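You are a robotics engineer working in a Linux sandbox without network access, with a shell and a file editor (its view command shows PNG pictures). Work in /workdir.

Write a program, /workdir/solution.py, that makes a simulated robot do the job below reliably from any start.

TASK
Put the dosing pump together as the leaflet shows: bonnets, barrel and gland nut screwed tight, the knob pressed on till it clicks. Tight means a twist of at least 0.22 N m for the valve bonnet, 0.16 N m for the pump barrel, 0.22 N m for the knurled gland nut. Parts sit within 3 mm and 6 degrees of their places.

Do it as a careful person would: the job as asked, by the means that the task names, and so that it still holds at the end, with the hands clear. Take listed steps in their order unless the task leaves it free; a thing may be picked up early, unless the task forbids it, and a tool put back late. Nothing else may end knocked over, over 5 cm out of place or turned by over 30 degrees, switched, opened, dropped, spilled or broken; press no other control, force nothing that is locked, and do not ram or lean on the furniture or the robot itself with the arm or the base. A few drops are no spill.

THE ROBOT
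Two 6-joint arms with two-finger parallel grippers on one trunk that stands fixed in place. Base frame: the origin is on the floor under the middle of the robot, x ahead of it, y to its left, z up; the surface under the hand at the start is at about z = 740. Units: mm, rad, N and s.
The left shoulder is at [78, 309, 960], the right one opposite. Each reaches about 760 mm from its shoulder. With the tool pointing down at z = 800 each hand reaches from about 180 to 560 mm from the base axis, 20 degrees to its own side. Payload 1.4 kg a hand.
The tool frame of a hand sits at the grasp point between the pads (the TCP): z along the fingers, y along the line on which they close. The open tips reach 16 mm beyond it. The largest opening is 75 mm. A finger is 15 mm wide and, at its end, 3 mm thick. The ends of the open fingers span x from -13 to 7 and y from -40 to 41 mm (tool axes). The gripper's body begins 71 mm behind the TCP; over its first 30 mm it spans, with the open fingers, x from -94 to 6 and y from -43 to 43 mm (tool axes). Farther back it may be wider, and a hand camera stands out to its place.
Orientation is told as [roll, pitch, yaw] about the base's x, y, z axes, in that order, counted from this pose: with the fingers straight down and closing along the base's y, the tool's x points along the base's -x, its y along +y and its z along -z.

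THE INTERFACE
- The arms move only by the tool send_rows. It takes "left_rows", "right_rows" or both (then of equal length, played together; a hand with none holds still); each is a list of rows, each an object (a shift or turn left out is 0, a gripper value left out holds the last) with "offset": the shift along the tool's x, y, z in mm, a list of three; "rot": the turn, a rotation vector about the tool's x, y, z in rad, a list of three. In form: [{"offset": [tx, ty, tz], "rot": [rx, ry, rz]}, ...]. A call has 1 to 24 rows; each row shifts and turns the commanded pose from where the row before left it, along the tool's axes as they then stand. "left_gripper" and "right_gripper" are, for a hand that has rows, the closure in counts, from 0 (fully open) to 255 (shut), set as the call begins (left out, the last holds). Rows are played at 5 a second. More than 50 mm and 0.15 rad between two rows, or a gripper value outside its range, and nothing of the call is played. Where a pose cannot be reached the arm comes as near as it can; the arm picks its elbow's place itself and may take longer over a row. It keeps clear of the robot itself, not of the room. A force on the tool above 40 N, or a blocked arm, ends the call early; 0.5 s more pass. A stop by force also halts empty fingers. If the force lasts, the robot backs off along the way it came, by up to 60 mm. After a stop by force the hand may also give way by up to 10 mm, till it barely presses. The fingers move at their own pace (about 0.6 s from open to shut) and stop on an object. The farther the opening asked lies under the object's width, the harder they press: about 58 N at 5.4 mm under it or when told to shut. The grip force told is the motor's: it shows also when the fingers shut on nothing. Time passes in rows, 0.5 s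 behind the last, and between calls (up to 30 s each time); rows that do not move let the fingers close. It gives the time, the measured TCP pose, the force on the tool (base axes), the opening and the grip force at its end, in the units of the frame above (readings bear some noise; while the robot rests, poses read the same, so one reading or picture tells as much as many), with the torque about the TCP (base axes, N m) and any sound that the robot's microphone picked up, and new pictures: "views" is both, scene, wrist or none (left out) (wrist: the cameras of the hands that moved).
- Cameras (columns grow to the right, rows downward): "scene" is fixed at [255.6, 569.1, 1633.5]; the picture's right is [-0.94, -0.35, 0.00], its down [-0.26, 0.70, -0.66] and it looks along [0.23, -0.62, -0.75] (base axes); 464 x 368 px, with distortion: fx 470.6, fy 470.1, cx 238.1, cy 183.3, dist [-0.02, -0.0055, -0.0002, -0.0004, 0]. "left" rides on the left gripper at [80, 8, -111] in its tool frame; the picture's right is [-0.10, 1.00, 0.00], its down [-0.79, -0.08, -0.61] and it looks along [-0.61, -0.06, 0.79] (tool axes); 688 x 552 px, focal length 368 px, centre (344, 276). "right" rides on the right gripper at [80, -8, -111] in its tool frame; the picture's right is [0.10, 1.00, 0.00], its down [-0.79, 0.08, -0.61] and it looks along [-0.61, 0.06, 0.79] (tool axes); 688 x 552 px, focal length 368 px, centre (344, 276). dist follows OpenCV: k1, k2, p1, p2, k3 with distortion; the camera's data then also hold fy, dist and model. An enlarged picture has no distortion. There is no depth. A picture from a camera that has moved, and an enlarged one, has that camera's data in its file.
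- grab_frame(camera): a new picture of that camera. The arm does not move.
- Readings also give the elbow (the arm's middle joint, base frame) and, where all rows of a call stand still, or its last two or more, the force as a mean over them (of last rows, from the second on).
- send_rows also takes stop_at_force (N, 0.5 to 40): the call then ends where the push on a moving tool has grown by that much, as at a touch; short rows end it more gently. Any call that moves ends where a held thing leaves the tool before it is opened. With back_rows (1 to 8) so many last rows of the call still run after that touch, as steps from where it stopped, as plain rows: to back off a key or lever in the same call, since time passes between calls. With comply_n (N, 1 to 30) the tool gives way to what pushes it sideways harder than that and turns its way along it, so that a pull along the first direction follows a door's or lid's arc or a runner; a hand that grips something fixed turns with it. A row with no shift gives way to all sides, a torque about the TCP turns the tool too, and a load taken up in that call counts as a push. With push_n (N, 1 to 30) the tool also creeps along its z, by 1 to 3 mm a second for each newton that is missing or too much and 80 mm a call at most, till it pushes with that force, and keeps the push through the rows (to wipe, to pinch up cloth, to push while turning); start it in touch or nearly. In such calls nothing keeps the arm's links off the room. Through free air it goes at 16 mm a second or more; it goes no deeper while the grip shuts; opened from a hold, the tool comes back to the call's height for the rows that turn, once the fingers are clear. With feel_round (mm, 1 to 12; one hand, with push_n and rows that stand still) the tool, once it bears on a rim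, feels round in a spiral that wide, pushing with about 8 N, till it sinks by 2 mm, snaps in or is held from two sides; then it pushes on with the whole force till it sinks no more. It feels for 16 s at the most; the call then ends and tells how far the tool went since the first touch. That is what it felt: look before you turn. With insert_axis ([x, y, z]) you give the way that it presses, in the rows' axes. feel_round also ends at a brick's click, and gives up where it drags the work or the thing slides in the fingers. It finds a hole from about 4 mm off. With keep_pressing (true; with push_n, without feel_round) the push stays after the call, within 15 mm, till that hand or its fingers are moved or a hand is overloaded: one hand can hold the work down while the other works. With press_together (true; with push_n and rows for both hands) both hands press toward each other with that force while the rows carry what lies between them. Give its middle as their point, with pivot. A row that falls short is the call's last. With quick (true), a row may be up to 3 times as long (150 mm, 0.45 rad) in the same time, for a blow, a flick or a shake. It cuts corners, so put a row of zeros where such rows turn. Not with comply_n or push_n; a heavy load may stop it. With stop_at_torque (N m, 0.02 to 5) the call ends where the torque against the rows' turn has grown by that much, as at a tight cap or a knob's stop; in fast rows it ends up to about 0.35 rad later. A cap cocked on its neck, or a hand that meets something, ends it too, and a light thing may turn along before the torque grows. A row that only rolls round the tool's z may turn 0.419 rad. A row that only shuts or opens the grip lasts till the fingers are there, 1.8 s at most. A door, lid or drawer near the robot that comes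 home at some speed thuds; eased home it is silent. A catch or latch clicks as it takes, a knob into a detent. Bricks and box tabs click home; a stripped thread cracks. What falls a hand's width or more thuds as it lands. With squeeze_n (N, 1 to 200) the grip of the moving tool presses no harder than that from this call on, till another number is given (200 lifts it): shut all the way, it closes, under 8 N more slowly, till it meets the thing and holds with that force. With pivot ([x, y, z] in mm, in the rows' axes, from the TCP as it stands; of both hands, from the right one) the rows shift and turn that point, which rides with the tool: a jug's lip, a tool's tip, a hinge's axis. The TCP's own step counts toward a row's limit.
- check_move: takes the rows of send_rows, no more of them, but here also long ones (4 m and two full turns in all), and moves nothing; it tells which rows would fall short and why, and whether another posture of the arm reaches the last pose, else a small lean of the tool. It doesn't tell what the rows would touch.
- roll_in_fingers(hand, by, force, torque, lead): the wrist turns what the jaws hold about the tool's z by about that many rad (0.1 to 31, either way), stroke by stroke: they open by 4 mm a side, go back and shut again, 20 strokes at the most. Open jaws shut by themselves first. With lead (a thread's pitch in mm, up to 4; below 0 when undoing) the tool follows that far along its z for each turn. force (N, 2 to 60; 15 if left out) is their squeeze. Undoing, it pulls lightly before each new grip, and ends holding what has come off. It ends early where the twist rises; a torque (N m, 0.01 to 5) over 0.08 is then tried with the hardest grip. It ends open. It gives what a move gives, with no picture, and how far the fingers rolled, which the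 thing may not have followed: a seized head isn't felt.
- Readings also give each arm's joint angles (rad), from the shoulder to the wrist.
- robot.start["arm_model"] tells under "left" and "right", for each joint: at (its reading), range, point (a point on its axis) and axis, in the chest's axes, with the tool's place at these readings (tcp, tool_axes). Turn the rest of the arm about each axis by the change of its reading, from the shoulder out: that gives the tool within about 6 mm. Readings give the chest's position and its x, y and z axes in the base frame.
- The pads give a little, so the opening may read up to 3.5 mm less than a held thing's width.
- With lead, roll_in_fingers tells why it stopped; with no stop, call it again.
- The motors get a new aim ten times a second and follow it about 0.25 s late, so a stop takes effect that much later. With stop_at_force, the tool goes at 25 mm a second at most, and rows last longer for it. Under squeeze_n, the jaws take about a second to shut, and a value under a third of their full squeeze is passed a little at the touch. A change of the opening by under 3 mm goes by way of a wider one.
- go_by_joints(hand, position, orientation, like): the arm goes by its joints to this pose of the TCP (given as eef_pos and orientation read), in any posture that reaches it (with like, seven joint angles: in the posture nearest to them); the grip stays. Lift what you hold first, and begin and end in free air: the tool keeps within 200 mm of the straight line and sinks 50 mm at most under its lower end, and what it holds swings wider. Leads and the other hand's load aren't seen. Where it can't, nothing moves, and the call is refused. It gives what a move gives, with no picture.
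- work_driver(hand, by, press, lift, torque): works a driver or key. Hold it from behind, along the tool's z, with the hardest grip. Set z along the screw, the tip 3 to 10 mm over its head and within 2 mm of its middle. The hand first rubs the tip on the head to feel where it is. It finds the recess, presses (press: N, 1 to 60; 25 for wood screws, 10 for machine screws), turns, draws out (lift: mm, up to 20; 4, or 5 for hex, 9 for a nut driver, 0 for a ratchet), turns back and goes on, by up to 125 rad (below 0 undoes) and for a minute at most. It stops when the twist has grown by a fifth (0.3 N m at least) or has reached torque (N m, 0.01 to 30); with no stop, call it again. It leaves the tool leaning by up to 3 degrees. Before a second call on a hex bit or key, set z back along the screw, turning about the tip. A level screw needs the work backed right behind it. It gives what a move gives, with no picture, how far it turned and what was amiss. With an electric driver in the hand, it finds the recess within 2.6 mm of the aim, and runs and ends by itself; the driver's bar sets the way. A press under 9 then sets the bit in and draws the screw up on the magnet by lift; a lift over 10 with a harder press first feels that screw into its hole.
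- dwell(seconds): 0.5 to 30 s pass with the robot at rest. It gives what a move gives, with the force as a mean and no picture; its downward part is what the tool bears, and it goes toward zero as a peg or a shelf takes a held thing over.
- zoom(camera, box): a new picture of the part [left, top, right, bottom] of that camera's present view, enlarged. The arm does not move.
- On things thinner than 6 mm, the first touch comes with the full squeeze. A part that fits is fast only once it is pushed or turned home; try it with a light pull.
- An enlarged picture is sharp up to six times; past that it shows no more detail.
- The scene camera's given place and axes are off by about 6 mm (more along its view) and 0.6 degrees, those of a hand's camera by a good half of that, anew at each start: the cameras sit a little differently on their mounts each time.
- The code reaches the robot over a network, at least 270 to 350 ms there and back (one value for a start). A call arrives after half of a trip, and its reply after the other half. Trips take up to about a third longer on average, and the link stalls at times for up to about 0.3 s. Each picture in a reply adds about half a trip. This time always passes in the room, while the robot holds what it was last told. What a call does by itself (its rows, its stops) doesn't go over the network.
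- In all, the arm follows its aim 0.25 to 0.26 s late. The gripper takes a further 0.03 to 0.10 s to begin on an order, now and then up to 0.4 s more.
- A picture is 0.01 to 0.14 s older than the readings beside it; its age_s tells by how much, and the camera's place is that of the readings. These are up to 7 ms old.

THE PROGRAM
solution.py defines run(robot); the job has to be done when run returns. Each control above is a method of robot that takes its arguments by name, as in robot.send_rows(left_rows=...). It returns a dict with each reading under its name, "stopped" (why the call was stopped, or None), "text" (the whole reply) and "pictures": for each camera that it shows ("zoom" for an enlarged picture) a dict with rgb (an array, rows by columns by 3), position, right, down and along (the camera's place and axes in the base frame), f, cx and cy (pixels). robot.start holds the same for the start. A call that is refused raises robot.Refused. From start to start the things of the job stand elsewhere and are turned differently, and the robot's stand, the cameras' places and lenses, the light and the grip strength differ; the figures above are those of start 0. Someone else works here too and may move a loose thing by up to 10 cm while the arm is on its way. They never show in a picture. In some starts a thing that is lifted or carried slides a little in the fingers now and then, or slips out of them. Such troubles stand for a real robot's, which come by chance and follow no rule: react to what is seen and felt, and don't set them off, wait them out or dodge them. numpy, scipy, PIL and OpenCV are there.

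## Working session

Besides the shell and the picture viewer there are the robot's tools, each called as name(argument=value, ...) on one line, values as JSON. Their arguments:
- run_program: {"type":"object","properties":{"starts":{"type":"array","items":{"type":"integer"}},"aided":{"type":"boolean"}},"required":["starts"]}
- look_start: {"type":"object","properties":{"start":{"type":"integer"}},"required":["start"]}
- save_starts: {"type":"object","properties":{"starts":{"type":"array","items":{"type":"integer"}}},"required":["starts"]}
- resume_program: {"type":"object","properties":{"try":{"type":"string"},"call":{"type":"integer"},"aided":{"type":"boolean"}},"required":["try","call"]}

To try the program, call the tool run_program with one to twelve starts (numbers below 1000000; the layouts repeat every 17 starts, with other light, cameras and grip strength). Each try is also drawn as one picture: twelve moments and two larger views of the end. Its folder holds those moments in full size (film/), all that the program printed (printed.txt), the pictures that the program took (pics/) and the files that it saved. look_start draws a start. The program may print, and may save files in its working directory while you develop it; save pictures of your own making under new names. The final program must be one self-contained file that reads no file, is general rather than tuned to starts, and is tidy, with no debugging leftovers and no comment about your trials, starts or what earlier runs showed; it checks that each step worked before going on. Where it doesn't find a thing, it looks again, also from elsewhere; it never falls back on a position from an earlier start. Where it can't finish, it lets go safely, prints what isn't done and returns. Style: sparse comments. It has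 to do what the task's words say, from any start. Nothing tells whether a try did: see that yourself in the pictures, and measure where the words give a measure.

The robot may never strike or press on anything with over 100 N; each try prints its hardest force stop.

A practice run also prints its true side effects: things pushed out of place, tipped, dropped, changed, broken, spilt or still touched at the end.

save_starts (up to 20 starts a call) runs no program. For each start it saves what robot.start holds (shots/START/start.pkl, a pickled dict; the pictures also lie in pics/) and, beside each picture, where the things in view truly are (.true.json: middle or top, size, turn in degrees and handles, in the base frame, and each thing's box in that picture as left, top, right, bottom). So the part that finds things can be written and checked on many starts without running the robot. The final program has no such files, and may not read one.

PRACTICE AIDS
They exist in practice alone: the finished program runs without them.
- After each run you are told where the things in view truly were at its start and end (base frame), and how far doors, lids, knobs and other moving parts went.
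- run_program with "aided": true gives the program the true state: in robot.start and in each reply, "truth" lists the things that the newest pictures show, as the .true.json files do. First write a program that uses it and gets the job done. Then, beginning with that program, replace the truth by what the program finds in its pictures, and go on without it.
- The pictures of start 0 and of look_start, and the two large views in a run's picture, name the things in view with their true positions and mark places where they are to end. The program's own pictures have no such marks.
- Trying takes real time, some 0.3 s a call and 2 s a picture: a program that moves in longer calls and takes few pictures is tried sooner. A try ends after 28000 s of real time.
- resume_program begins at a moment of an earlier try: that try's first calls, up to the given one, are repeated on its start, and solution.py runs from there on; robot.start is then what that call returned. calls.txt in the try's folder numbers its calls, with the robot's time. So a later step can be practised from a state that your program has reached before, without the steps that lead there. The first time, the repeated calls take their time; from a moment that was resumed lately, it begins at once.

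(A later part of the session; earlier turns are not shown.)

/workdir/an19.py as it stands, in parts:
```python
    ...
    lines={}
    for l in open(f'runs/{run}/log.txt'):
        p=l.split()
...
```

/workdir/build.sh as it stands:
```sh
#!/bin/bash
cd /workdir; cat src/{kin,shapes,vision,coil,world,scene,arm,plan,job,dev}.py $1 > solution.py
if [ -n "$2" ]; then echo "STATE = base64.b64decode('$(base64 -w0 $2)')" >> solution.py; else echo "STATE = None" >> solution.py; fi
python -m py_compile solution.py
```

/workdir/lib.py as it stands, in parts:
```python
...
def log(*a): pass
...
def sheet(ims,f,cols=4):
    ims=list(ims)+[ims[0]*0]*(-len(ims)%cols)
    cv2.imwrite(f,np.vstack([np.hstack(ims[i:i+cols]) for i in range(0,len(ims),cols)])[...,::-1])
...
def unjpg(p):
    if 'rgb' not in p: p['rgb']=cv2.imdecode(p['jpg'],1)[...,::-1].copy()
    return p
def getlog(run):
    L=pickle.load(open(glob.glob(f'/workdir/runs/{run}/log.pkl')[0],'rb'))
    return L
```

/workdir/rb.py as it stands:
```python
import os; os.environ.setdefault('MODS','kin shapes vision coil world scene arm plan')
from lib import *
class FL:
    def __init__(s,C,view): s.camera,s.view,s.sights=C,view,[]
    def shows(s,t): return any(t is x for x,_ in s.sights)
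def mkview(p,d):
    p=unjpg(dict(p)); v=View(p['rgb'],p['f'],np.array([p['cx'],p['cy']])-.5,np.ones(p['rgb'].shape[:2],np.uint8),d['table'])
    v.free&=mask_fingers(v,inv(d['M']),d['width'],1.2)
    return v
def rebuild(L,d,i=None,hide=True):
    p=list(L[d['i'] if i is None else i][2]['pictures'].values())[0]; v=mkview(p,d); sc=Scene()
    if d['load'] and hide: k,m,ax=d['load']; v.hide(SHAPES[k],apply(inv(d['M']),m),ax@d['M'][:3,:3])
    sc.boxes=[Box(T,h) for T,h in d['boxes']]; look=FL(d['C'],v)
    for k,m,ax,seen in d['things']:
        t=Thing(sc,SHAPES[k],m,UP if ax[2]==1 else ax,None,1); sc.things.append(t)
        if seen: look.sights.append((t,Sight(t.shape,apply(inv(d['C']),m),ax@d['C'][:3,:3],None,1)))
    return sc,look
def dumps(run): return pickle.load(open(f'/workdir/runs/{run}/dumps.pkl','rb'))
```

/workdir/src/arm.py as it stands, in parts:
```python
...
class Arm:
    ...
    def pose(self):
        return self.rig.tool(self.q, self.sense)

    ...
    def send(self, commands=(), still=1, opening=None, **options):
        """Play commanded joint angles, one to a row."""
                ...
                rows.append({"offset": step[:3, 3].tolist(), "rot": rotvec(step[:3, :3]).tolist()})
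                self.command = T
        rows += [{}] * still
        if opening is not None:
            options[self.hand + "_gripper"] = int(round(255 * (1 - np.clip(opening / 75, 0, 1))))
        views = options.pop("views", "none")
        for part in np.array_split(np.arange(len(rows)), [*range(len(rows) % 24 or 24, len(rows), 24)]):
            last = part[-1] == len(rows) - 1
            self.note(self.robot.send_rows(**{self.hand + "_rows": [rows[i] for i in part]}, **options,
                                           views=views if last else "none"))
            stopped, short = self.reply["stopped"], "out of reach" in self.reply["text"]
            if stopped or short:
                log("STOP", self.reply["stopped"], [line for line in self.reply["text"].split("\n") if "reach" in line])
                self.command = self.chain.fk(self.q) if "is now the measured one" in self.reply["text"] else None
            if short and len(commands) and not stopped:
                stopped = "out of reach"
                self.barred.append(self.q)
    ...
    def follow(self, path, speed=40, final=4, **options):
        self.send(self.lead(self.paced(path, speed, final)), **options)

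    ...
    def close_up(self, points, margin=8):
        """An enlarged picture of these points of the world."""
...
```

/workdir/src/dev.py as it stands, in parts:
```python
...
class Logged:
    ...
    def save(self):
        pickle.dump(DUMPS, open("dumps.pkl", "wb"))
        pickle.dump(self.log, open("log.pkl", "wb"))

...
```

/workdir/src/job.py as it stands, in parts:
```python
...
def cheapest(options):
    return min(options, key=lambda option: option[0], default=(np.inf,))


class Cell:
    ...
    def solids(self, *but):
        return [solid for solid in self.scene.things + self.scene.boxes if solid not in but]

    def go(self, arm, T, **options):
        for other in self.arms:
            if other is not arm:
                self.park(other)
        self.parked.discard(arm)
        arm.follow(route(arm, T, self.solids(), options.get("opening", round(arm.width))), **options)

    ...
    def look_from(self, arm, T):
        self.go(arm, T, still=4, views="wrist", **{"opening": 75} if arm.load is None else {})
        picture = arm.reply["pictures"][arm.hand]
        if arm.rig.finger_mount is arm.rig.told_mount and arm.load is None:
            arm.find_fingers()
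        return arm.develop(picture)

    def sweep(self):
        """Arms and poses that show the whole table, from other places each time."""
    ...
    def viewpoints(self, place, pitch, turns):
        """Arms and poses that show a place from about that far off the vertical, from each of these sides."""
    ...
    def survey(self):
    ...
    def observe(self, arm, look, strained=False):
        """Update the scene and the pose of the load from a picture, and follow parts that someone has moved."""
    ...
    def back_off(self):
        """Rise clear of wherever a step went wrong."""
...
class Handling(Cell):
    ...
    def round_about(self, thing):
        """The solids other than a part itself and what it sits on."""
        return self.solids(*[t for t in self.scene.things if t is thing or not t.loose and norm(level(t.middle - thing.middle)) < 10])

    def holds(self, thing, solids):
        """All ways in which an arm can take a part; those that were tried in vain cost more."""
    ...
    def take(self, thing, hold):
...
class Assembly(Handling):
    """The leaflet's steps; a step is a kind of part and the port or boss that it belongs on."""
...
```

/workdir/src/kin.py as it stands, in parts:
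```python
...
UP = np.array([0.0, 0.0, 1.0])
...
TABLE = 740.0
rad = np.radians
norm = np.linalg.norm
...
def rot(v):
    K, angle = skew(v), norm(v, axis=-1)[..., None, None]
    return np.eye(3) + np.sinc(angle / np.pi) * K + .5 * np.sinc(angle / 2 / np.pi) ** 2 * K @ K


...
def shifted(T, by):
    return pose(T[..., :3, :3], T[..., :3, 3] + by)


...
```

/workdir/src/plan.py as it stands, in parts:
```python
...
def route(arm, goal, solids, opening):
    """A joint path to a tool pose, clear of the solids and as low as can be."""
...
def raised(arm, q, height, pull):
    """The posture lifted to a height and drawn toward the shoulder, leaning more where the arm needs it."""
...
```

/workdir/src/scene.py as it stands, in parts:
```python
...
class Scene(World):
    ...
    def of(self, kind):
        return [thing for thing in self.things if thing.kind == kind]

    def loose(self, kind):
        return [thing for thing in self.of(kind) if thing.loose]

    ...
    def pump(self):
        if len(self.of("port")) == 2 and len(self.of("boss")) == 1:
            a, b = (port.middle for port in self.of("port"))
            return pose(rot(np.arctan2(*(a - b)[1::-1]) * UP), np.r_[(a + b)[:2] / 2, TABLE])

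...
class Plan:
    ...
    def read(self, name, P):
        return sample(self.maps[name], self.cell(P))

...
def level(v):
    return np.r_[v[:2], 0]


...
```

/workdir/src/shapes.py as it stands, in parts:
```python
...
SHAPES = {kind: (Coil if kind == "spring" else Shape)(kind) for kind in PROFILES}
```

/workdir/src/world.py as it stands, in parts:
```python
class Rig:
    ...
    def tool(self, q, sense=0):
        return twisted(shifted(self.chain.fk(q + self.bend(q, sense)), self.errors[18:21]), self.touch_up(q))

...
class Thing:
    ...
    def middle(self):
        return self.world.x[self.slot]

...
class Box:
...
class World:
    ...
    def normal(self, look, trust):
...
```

```bash
cd /workdir && export OMP_NUM_THREADS=1 && python - <<'E'
from lib import *
L=getlog('028_start27')
for t in L[0][2]['truth']: print({k:v for k,v in t.items() if k not in('box','boxes')})
E
cat > ex17.py <<'E'
def drop(c, kind, rng):
    thing = c.scene.loose(kind)[0]
    hold = cheapest(c.holds(thing, c.round_about(thing)))
    if np.isinf(hold[0]):
        return None
    p, arm = thing.middle.copy(), hold.arm
    c.take(thing, hold)
    place = np.r_[(p + rng.uniform(.1, .6) * (c.scene.pump[:3, 3] - p))[:2], rng.uniform(830, 930)]
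    T = arm.rig.tool(raised(arm, arm.q, place[2], 0))
    c.go(arm, T, still=0)
    T = shifted(T, level(place - T[:3, 3]) * min(1, 90 / norm(level(place - T[:3, 3]))))
    T[:3, :3] = rot(rng.normal(0, .15, 3)) @ T[:3, :3]
    path = route(arm, T, c.solids(), round(arm.width))
    arm.load = None
    arm.follow(path, 25, 15, opening=75, still=4)
    return arm.pose[:3, 3]


def run(robot):
    robot = Logged(robot); rng = np.random.default_rng(int(robot.start["left_eef_pos"][0] * 10))
    try:
        c = Assembly(robot)
        c.survey()
        for kind in ["spring", "seat", "poppet", "ring", "bush", "knob", "piston", "nut", "bonnet", "barrel", "seat", "poppet", "bonnet"]:
            try:
                c.back_off()
                if not [t for t in c.scene.loose(kind) if t.floor is not None]:
                    continue
                c.scene.things.sort(key=lambda t: t.floor is None)
                place = drop(c, kind, rng)
                if place is None:
                    continue
                found = None
                for arm, T in chain(c.viewpoints(np.r_[place[:2], TABLE + 10], rad(10), (0,)), c.sweep()):
                    look = c.look_from(arm, T); c.observe(arm, look)
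                    new = [t for t in arm.reply["truth"] if kind in t["name"] and all(norm(t["centre"] - o.middle) > 8 for o in c.scene.of(kind))]
                    if new:
                        found = new[0]; break
                log("DROPPED", kind, place, found and (found["centre"], found["yaw"], found["tilt"]))
                if found:
                    p = np.array(found["centre"], float)
                    for arm, T in c.viewpoints(p, rad(20), (0, .9, -.9)):
                        look = c.look_from(arm, T); c.observe(arm, look)
                        close = arm.close_up(p[None], SHAPES[kind].size + 14); c.observe(arm, close)
                        log("SHOT", kind, p)
                    t = Thing(c.scene, SHAPES[kind], p, UP, None, 1); t.loose = False
                    c.scene.boxes.append(Box(pose(np.eye(3), p), [SHAPES[kind].radius] * 2 + [p[2] - TABLE])) if False else c.scene.things.append(t)
            except Trouble as t:
                log("TROUBLE", t)
                for arm in c.arms:
                    if arm.load is not None:
                        arm.load = None; arm.send(still=4, opening=75)
    except Exception:
        log(traceback.format_exc())
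        print(traceback.format_exc()[-100:])
    finally:
        robot.save()
E
./build.sh ex17.py
```

```text
{'name': 'valve seat', 'centre': [325.0, -59.0, 748.0], 'size': [28.0, 28.0, 17.0], 'yaw': 170.0, 'tilt': 0, 'foot_top_z': [740.0, 757.0]}
{'name': 'poppet', 'centre': [541.0, -82.0, 755.0], 'size': [19.0, 19.0, 30.0], 'yaw': 12.0, 'tilt': 0, 'foot_top_z': [740.0, 770.0]}
{'name': 'valve spring', 'centre': [587.0, -7.0, 748.0], 'size': [14.0, 13.0, 16.0], 'yaw': 113.0, 'tilt': 0, 'foot_top_z': [740.0, 756.0]}
{'name': 'valve seat', 'centre': [360.0, -131.0, 748.0], 'size': [28.0, 28.0, 17.0], 'yaw': -45.0, 'tilt': 0, 'foot_top_z': [740.0, 757.0]}
{'name': 'poppet', 'centre': [395.0, 8.0, 755.0], 'size': [19.0, 19.0, 30.0], 'yaw': -46.0, 'tilt': 0, 'foot_top_z': [740.0, 770.0]}
{'name': 'valve spring', 'centre': [477.0, 339.0, 748.0], 'size': [14.0, 13.0, 16.0], 'yaw': 171.0, 'tilt': 0, 'foot_top_z': [740.0, 756.0]}
{'name': 'seal ring', 'centre': [626.0, -205.0, 744.0], 'size': [39.0, 39.0, 8.0], 'yaw': 143.0, 'tilt': 0, 'foot_top_z': [740.0, 748.0]}
{'name': 'piston', 'centre': [336.0, -373.0, 792.0], 'size': [32.0, 32.0, 105.0], 'yaw': 168.0, 'tilt': 0, 'foot_top_z': [740.0, 845.0]}
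{'name': 'guide bush', 'centre': [570.0, -278.0, 748.0], 'size': [38.0, 38.0, 15.0], 'yaw': 99.0, 'tilt': 0, 'foot_top_z': [740.0, 755.0]}
{'name': 'valve bonnet', 'centre': [615.0, 124.0, 775.0], 'size': [42.0, 42.0, 70.0], 'yaw': 120.0, 'tilt': 0, 'foot_top_z': [740.0, 809.0]}
{'name': 'valve bonnet', 'centre': [429.0, -277.0, 775.0], 'size': [42.0, 42.0, 70.0], 'yaw': 44.0, 'tilt': 0, 'foot_top_z': [740.0, 809.0]}
{'name': 'pump barrel', 'centre': [600.0, -109.0, 780.0], 'size': [51.0, 51.0, 80.0], 'yaw': 14.0, 'tilt': 0, 'foot_top_z': [740.0, 820.0]}
{'name': 'knurled gland nut', 'centre': [561.0, -447.0, 752.0], 'size': [51.0, 51.0, 25.0], 'yaw': -111.0, 'tilt': 0, 'foot_top_z': [740.0, 765.0]}
{'name': 'rod knob', 'centre': [355.0, -246.0, 751.0], 'size': [26.0, 26.0, 22.0], 'yaw': 146.0, 'tilt': 0, 'foot_top_z': [740.0, 762.0]}
```

```bash
cd /workdir && python - <<'E'
s=open('ex17.py').read()
s=s.replace('''                    t = Thing(c.scene, SHAPES[kind], p, UP, None, 1); t.loose = False
                    c.scene.boxes.append(Box(pose(np.eye(3), p), [SHAPES[kind].radius] * 2 + [p[2] - TABLE])) if False else c.scene.things.append(t)
''','''                    gone.append((kind, p))
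                    c.scene.boxes.append(Box(pose(np.eye(3), p), [SHAPES[kind].radius * .8] * 2 + [min(p[2] - TABLE, SHAPES[kind].size)]))
''').replace('''for o in c.scene.of(kind))]''','''for o in c.scene.of(kind)) and all(k != kind or norm(t["centre"] - o) > 8 for k, o in gone)]''').replace('''        c.survey()
''','''        c.survey(); gone = []
''').replace('''                if not [t for t in c.scene.loose(kind) if t.floor is not None]:
                    continue
                c.scene.things.sort(key=lambda t: t.floor is None)
''','''                if not c.scene.loose(kind):
                    continue
''')
open('ex17.py','w').write(s)
E
./build.sh ex17.py
```

```text
(no output)
```

run_program(starts=[11,12,16,9], aided=true)

```text
start 11: the program ran to its end; ended at 819 s after 240 calls; force stops 0; side effects: pump barrel on the floor; picture: runs/029_start11/film.png
truly, at the start (base frame, mm): valve seat middle [376.0, 535.0, 748.0], turned 172.0 degrees; poppet middle [258.0, 100.0, 755.0], turned -163.0 degrees; valve spring middle [342.0, 308.0, 748.0], turned 12.0 degrees; valve seat middle [526.0, 261.0, 748.0], turned -59.0 degrees; poppet middle [247.0, 215.0, 755.0], turned -125.0 degrees; valve spring middle [560.0, 467.0, 748.0], turned -163.0 degrees; seal ring middle [496.0, -217.0, 744.0], turned 3.0 degrees; piston middle [537.0, 41.0, 792.0], turned 22.0 degrees; guide bush middle [593.0, 219.0, 748.0], turned -9.0 degrees; valve bonnet middle [612.0, 513.0, 775.0], turned -171.0 degrees; valve bonnet middle [578.0, 366.0, 775.0], turned -49.0 degrees; pump barrel middle [317.0, 119.0, 780.0], turned 78.0 degrees; knurled gland nut middle [475.0, -78.0, 752.0], turned 140.0 degrees; rod knob middle [522.0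, 150.0, 751.0], turned -149.0 degrees
truly, at the end (base frame, mm): valve seat middle [366.0, 532.0, 748.0], turned 171.0 degrees; poppet middle [283.0, 175.0, 750.0], turned -81.0 degrees; valve spring middle [342.0, 308.0, 748.0], turned 12.0 degrees; valve seat middle [508.0, 248.0, 748.0], turned 164.0 degrees; poppet middle [368.0, 251.0, 750.0], turned 126.0 degrees; valve spring middle [654.0, 453.0, 748.0], turned -165.0 degrees; seal ring middle [490.0, -218.0, 744.0], turned 3.0 degrees; piston middle [461.0, 53.0, 751.0], turned 95.0 degrees; guide bush middle [587.0, 222.0, 748.0], turned -9.0 degrees; valve bonnet middle [616.0, 452.0, 758.0], turned -156.0 degrees; valve bonnet middle [459.0, 350.0, 757.0], turned -87.0 degrees; knurled gland nut middle [460.0, -36.0, 752.0], turned 140.0 degrees; rod knob middle [509.0, 153.0, 751.0], turned -148.0 degrees; leaflet middle [783.0, 253.0, 873.0], turned -91.0 degrees

start 12: the program ran to its end; ended at 883 s after 251 calls; force stops 0; side effects: pump bonnet0 on the floor; picture: runs/029_start12/film.png
truly, at the start (base frame, mm): valve seat middle [308.0, 111.0, 748.0], turned 119.0 degrees; poppet middle [407.0, 145.0, 755.0], turned -107.0 degrees; valve spring middle [423.0, 108.0, 748.0], turned 152.0 degrees; valve seat middle [571.0, -88.0, 748.0], turned -20.0 degrees; poppet middle [544.0, 65.0, 755.0], turned 120.0 degrees; valve spring middle [360.0, 137.0, 748.0], turned 53.0 degrees; seal ring middle [293.0, -154.0, 744.0], turned 105.0 degrees; piston middle [607.0, -152.0, 792.0], turned 168.0 degrees; guide bush middle [632.0, -15.0, 748.0], turned -2.0 degrees; valve bonnet middle [335.0, 331.0, 775.0], turned 136.0 degrees; valve bonnet middle [743.0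, 151.0, 775.0], turned -138.0 degrees; pump barrel middle [561.0, -241.0, 780.0], turned 115.0 degrees; knurled gland nut middle [454.0, -225.0, 752.0], turned -111.0 degrees; rod knob middle [543.0, -158.0, 751.0], turned 101.0 degrees
truly, at the end (base frame, mm): valve seat middle [303.0, 115.0, 748.0], turned 119.0 degrees; poppet middle [380.0, 237.0, 750.0], turned -165.0 degrees; valve spring middle [416.0, 111.0, 748.0], turned 152.0 degrees; valve seat middle [560.0, -93.0, 748.0], turned -20.0 degrees; poppet middle [549.0, 32.0, 749.0], turned -84.0 degrees; valve spring middle [360.0, 137.0, 748.0], turned 53.0 degrees; seal ring middle [288.0, -151.0, 744.0], turned 104.0 degrees; piston middle [539.0, -191.0, 752.0], turned 96.0 degrees; guide bush middle [644.0, -39.0, 748.0], turned 29.0 degrees; valve bonnet middle [141.0, 315.0, 18.0], turned 85.0 degrees; pump barrel middle [287.0, -562.0, 764.0], turned -161.0 degrees; knurled gland nut middle [425.0, -226.0, 752.0], turned -116.0 degrees; rod knob middle [528.0, -165.0, 751.0], turned 101.0 degrees

start 16: the program ran to its end; ended at 978 s after 277 calls; force stops 0; side effects: none; picture: runs/029_start16/film.png
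truly, at the start (base frame, mm): valve seat middle [382.0, 245.0, 748.0], turned -140.0 degrees; poppet middle [622.0, 174.0, 755.0], turned 133.0 degrees; valve spring middle [525.0, 45.0, 756.0], turned 117.0 degrees; valve seat middle [353.0, 167.0, 748.0], turned 25.0 degrees; poppet middle [570.0, 190.0, 755.0], turned -46.0 degrees; valve spring middle [473.0, 499.0, 748.0], turned -117.0 degrees; seal ring middle [370.0, 108.0, 744.0], turned -8.0 degrees; piston middle [690.0, -287.0, 792.0], turned 148.0 degrees; guide bush middle [577.0, 110.0, 748.0], turned 150.0 degrees; valve bonnet middle [687.0, 339.0, 775.0], turned -132.0 degrees; valve bonnet middle [628.0, 239.0, 775.0], turned -22.0 degrees; pump barrel middle [494.0, -246.0, 780.0], turned -54.0 degrees; knurled gland nut middle [331.0, 30.0, 752.0], turned 2.0 degrees; rod knob middle [590.0, -137.0, 751.0], turned 118.0 degrees
truly, at the end (base frame, mm): valve seat middle [369.0, 246.0, 750.0], turned -131.0 degrees; poppet middle [543.0, 162.0, 752.0], turned 79.0 degrees; valve spring middle [525.0, 45.0, 756.0], turned 117.0 degrees; valve seat middle [353.0, 165.0, 748.0], turned 25.0 degrees; poppet middle [558.0, 188.0, 750.0], turned -91.0 degrees; valve spring middle [473.0, 499.0, 748.0], turned -117.0 degrees; seal ring middle [364.0, 109.0, 744.0], turned -8.0 degrees; piston middle [688.0, -287.0, 792.0], turned 159.0 degrees; guide bush middle [569.0, 112.0, 748.0], turned 149.0 degrees; valve bonnet middle [618.0, 381.0, 758.0], turned -106.0 degrees; valve bonnet middle [667.0, 288.0, 758.0], turned -40.0 degrees; pump barrel middle [355.0, -213.0, 764.0], turned -112.0 degrees; knurled gland nut middle [319.0, 17.0, 752.0], turned 1.0 degrees; rod knob middle [593.0,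 -138.0, 751.0], turned 114.0 degrees; leaflet middle [805.0, 54.0, 873.0], turned -84.0 degrees

start 9: the program ran to its end; ended at 885 s after 254 calls; force stops 0; side effects: none; picture: runs/029_start9/film.png
truly, at the start (base frame, mm): valve seat middle [375.0, 286.0, 748.0], turned 92.0 degrees; poppet middle [362.0, 175.0, 755.0], turned 103.0 degrees; valve spring middle [535.0, 148.0, 766.0], turned 13.0 degrees; valve seat middle [610.0, 293.0, 748.0], turned 155.0 degrees; poppet middle [676.0, 157.0, 755.0], turned -136.0 degrees; valve spring middle [432.0, 138.0, 748.0], turned -117.0 degrees; seal ring middle [354.0, 99.0, 744.0], turned 173.0 degrees; piston middle [341.0, -214.0, 792.0], turned 167.0 degrees; guide bush middle [581.0, -176.0, 748.0], turned -19.0 degrees; valve bonnet middle [602.0, 91.0, 775.0], turned -133.0 degrees; valve bonnet middle [633.0, -22.0, 775.0], turned 177.0 degrees; pump barrel middle [437.0, -311.0, 780.0], turned -96.0 degrees; knurled gland nut middle [483.0, -452.0, 752.0], turned 164.0 degrees; rod knob middle [378.0, -98.0, 751.0], turned 109.0 degrees
truly, at the end (base frame, mm): valve seat middle [385.0, 290.0, 754.0], turned 99.0 degrees; poppet middle [345.0, 185.0, 749.0], turned 87.0 degrees; valve spring middle [536.0, 145.0, 766.0], turned 14.0 degrees; valve seat middle [747.0, 278.0, 748.0], turned 23.0 degrees; poppet middle [687.0, 145.0, 749.0], turned -134.0 degrees; valve spring middle [432.0, 138.0, 748.0], turned -117.0 degrees; seal ring middle [347.0, 100.0, 744.0], turned 173.0 degrees; piston middle [338.0, -215.0, 792.0], turned 167.0 degrees; guide bush middle [622.0, -179.0, 747.0], turned -165.0 degrees; valve bonnet middle [596.0, 226.0, 758.0], turned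 168.0 degrees; valve bonnet middle [652.0, -100.0, 758.0], turned -159.0 degrees; pump barrel middle [311.0, -337.0, 764.0], turned -72.0 degrees; rod knob middle [375.0, -97.0, 751.0], turned 110.0 degrees; leaflet middle [815.0, -6.0, 873.0], turned -92.0 degrees
```

```bash
cd /workdir; for s in 11 12 16 9; do echo == $s; grep "DROPPED\|TROUBLE\|Trace\|Error" runs/029_start$s/log.txt | cut -c1-150; done; grep -h "hover\|gate\| down" runs/029*/log.txt | awk '{print $2,$3,$4,$5}' | head -30
```

```text
== 11
28 TROUBLE the spring isn't where it was
39 DROPPED seat [493.02 241.24 848.65] ([508.0, 248.0, 748.0], 164.0, 180)
56 DROPPED poppet [336.93 146.97 843.67] ([249.0, 160.0, 752.0], 173.0, 135)
75 DROPPED ring [ 483.66 -125.09  919.19] ([642.0, 463.0, 748.0], -163.0, 0)
96 DROPPED bush [524.93 216.05 914.36] ([587.0, 222.0, 748.0], -9.0, 0)
113 DROPPED knob [508.6  162.19 833.57] ([509.0, 153.0, 751.0], -148.0, 0)
131 DROPPED piston [518.81  78.2  870.46] ([461.0, 53.0, 751.0], 95.0, 96)
148 DROPPED nut [463.54  21.06 863.68] ([460.0, -36.0, 752.0], 140.0, 0)
170 DROPPED bonnet [521.67 303.11 874.78] ([459.0, 350.0, 757.0], -87.0, 102)
188 DROPPED barrel [355.26 150.22 852.81] ([-193.0, 400.0, 24.0], -165.0, 95)
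199 DROPPED seat [392.02 450.02 839.81] ([366.0, 532.0, 748.0], 171.0, 0)
216 DROPPED poppet [335.7  212.14 859.89] ([283.0, 175.0, 750.0], -81.0, 90)
234 DROPPED bonnet [563.01 433.87 915.49] ([616.0, 452.0, 758.0], -156.0, 104)
== 12
37 DROPPED spring [455.04  50.67 857.53] ([416.0, 111.0, 748.0], 152.0, 0)
55 DROPPED seat [376.76  68.09 915.95] ([303.0, 115.0, 748.0], 119.0, 0)
72 DROPPED poppet [513.64  41.81 830.43] ([380.0, 237.0, 750.0], -165.0, 90)
95 DROPPED ring [360.7  -95.36 914.26] ([416.0, 111.0, 748.0], 152.0, 0)
115 DROPPED bush [590.66  -2.94 843.25] ([644.0, -39.0, 748.0], 29.0, 0)
133 DROPPED knob [517.14 -92.99 903.07] ([528.0, -165.0, 751.0], 101.0, 0)
152 DROPPED piston [562.16 -92.83 878.92] ([586.0, -188.0, 787.0], 164.0, 44)
169 DROPPED nut [ 457.67 -185.44  842.83] ([429.0, -227.0, 752.0], -112.0, 0)
191 DROPPED bonnet [665.23 113.65 898.75] ([860.0, 138.0, 758.0], -81.0, 104)
206 DROPPED barrel [ 526.59 -151.97  851.47] ([287.0, -562.0, 764.0], -161.0, 95)
224 DROPPED seat [538.15 -52.23 828.62] ([560.0, -93.0, 748.0], -20.0, 0)
237 TROUBLE the poppet isn't where it was
251 DROPPED bonnet [363.74 253.04 891.9 ] ([141.0, 315.0, 18.0], 85.0, 104)
== 16
59 DROPPED seat [419.54 183.35 918.49] ([369.0, 246.0, 750.0], -131.0, 45)
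76 DROPPED poppet [533.03 169.92 844.42] ([622.0, 174.0, 755.0], 133.0, 0)
96 DROPPED ring [417.58 112.18 851.19] ([525.0, 45.0, 756.0], 117.0, 0)
120 DROPPED bush [530.38 118.46 840.08] ([569.0, 112.0, 748.0], 149.0, 0)
139 DROPPED knob [541.32 -88.38 830.6 ] ([593.0, -138.0, 751.0], 114.0, 0)
157 DROPPED piston [ 639.43 -190.82  839.44] ([688.0, -287.0, 792.0], 159.0, 0)
172 DROPPED nut [352.37  46.15 916.65] ([319.0, 17.0, 752.0], 1.0, 0)
191 DROPPED bonnet [587.26 222.48 895.61] ([690.0, 345.0, 775.0], -134.0, 0)
215 DROPPED barrel [ 487.88 -149.76  854.21] ([355.0, -213.0, 764.0], -112.0, 95)
235 DROPPED seat [409.32 137.67 853.75] ([353.0, 165.0, 748.0], 25.0, 0)
252 DROPPED poppet [530.39 141.64 847.35] ([564.0, 165.0, 752.0], 79.0, 135)
271 DROPPED bonnet [612.95 282.05 870.07] ([618.0, 381.0, 758.0], -106.0, 104)
== 9
37 DROPPED spring [511.67  81.41 871.37] ([536.0, 145.0, 766.0], 14.0, 0)
54 DROPPED seat [391.67 204.54 867.71] ([385.0, 290.0, 754.0], 99.0, 90)
71 DROPPED poppet [611.59  93.89 891.01] ([687.0, 145.0, 749.0], -134.0, 65)
86 DROPPED ring [405.24  34.16 833.31] ([536.0, 145.0, 766.0], 14.0, 0)
104 DROPPED bush [ 552.83 -138.67  921.88] ([622.0, -179.0, 747.0], -165.0, 180)
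122 DROPPED knob [414.87 -82.74 889.94] ([375.0, -97.0, 751.0], 110.0, 0)
140 DROPPED piston [ 356.44 -197.57  845.52] ([338.0, -215.0, 792.0], 167.0, 0)
157 DROPPED nut [ 482.   -360.34  918.83] ([466.0, -449.0, 752.0], 165.0, 0)
176 DROPPED bonnet [570.58  61.69 889.45] ([596.0, 226.0, 758.0], 168.0, 104)
195 DROPPED barrel [ 449.97 -222.69  839.9 ] ([311.0, -337.0, 764.0], -72.0, 95)
213 DROPPED seat [571.42 206.22 893.39] ([747.0, 278.0, 748.0], 23.0, 180)
226 DROPPED poppet [393.79 108.   860.04] ([345.0, 185.0, 749.0], 87.0, 65)
244 DROPPED bonnet [584.91 -28.97 901.8 ] ([652.0, -100.0, 758.0], -159.0, 104)
down [-1.04 -0.08 -0.28]
down [-0.04 1.32 1.12]
down [ 0.41 -0.25
down [-3.25 1.17 -3.2
down [1.01 1.53 1.88]
down [ 0.23 -0.31
down [-0.52 1.14 -1.68]
down [0.76 1.18 1.74]
down [-0.56 0.41 1.95]
down [ 0.58 0.71
down [-1.22 -1.11 -0.63]
down [ 1.6 -1.87
down [-0.44 -0.03 -1.25]
down [ 0.26 1.11
down [-0.49 -0.43 0.25]
down [ 0.53 -0.52
down [-0.16 0.6 -0.18]
down [0.53 0.38 2.
down [ 1.17 -0.1
down [-0.46 1.04 0.4
down [-0.6 -1.04 0.14]
down [ 1.48 -1.17
down [-0.84 -0.5 1.12]
down [2.88 0.51 2.24]
down [0.95 0.6 1.73]
down [-0.2 -0.27 -1.51]
down [ 0.33 -0.25
down [-1.66 -0.14 -0.29]
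down [ 0.57 -0.83
down [-0.3 0.44 0.04]
```

```bash
cd /workdir && export OMP_NUM_THREADS=1 && cat > dr0.py <<'E'
from rb import *
NAME={'ring':'seal ring','nut':'gland nut'}
cases=[]
for s in (11,12,16,9):
    run='029_start%d'%s; L=getlog(run); D={d['i']:d for d in dumps(run)}
    for line in open(f'runs/{run}/log.txt'):
        w=line.replace('[',' ').replace(']',' ').split()
        if len(w)>2 and w[1]=='SHOT' and w[2]!='ring':
            i,kind,p=int(w[0]),w[2],np.array(w[3:6],float)
            iw=max(k for k in range(i) if L[k][0]=='send_rows')
            T=[t for t in L[i][2].get('truth') or L[iw][2]['truth'] if kind in t['name']]
            if not T or iw not in D or i not in D: continue
            t=min(T,key=lambda t:norm(t['centre']-p))
            if norm(t['centre']-p)>4 or p[2]<700: continue
            cases.append(dict(run=run,i=i,iw=iw,kind=kind,p=np.array(t['centre']),tilt=t['tilt'],close=(L[i],D[i]),wide=(L[iw],D[iw])))
run='028_start27'; L=getlog(run); D={d['i']:d for d in dumps(run)}
for i in (368,377,400,422,446,450,454,497,505):
    iw=max(k for k in range(i) if L[k][0]=='send_rows'); kind='bush' if i>490 else 'piston'
    t=[t for t in L[iw][2]['truth'] if kind in t['name']][0]
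    cases.append(dict(run=run,i=i,iw=iw,kind=kind,p=np.array(t['centre']),tilt=t['tilt'],close=(L[i],dict(D[iw],i=i)),wide=(L[iw],D[iw])))
pickle.dump(cases,open('data/drops/cases.pkl','wb')); print(len(cases))
ims=[]
for n,c in enumerate(cases):
    im=cv2.resize(unjpg(dict(list(c['close'][0][2]['pictures'].values())[0]))['rgb'],(160,128),interpolation=cv2.INTER_AREA)
    ims.append(cv2.putText(im,'%d %s %d'%(n,c['kind'],c['tilt']),(2,12),0,.42,(255,255,0)))
sheet(ims,'v/a.png',11)
E
python dr0.py
```

```text
122
```

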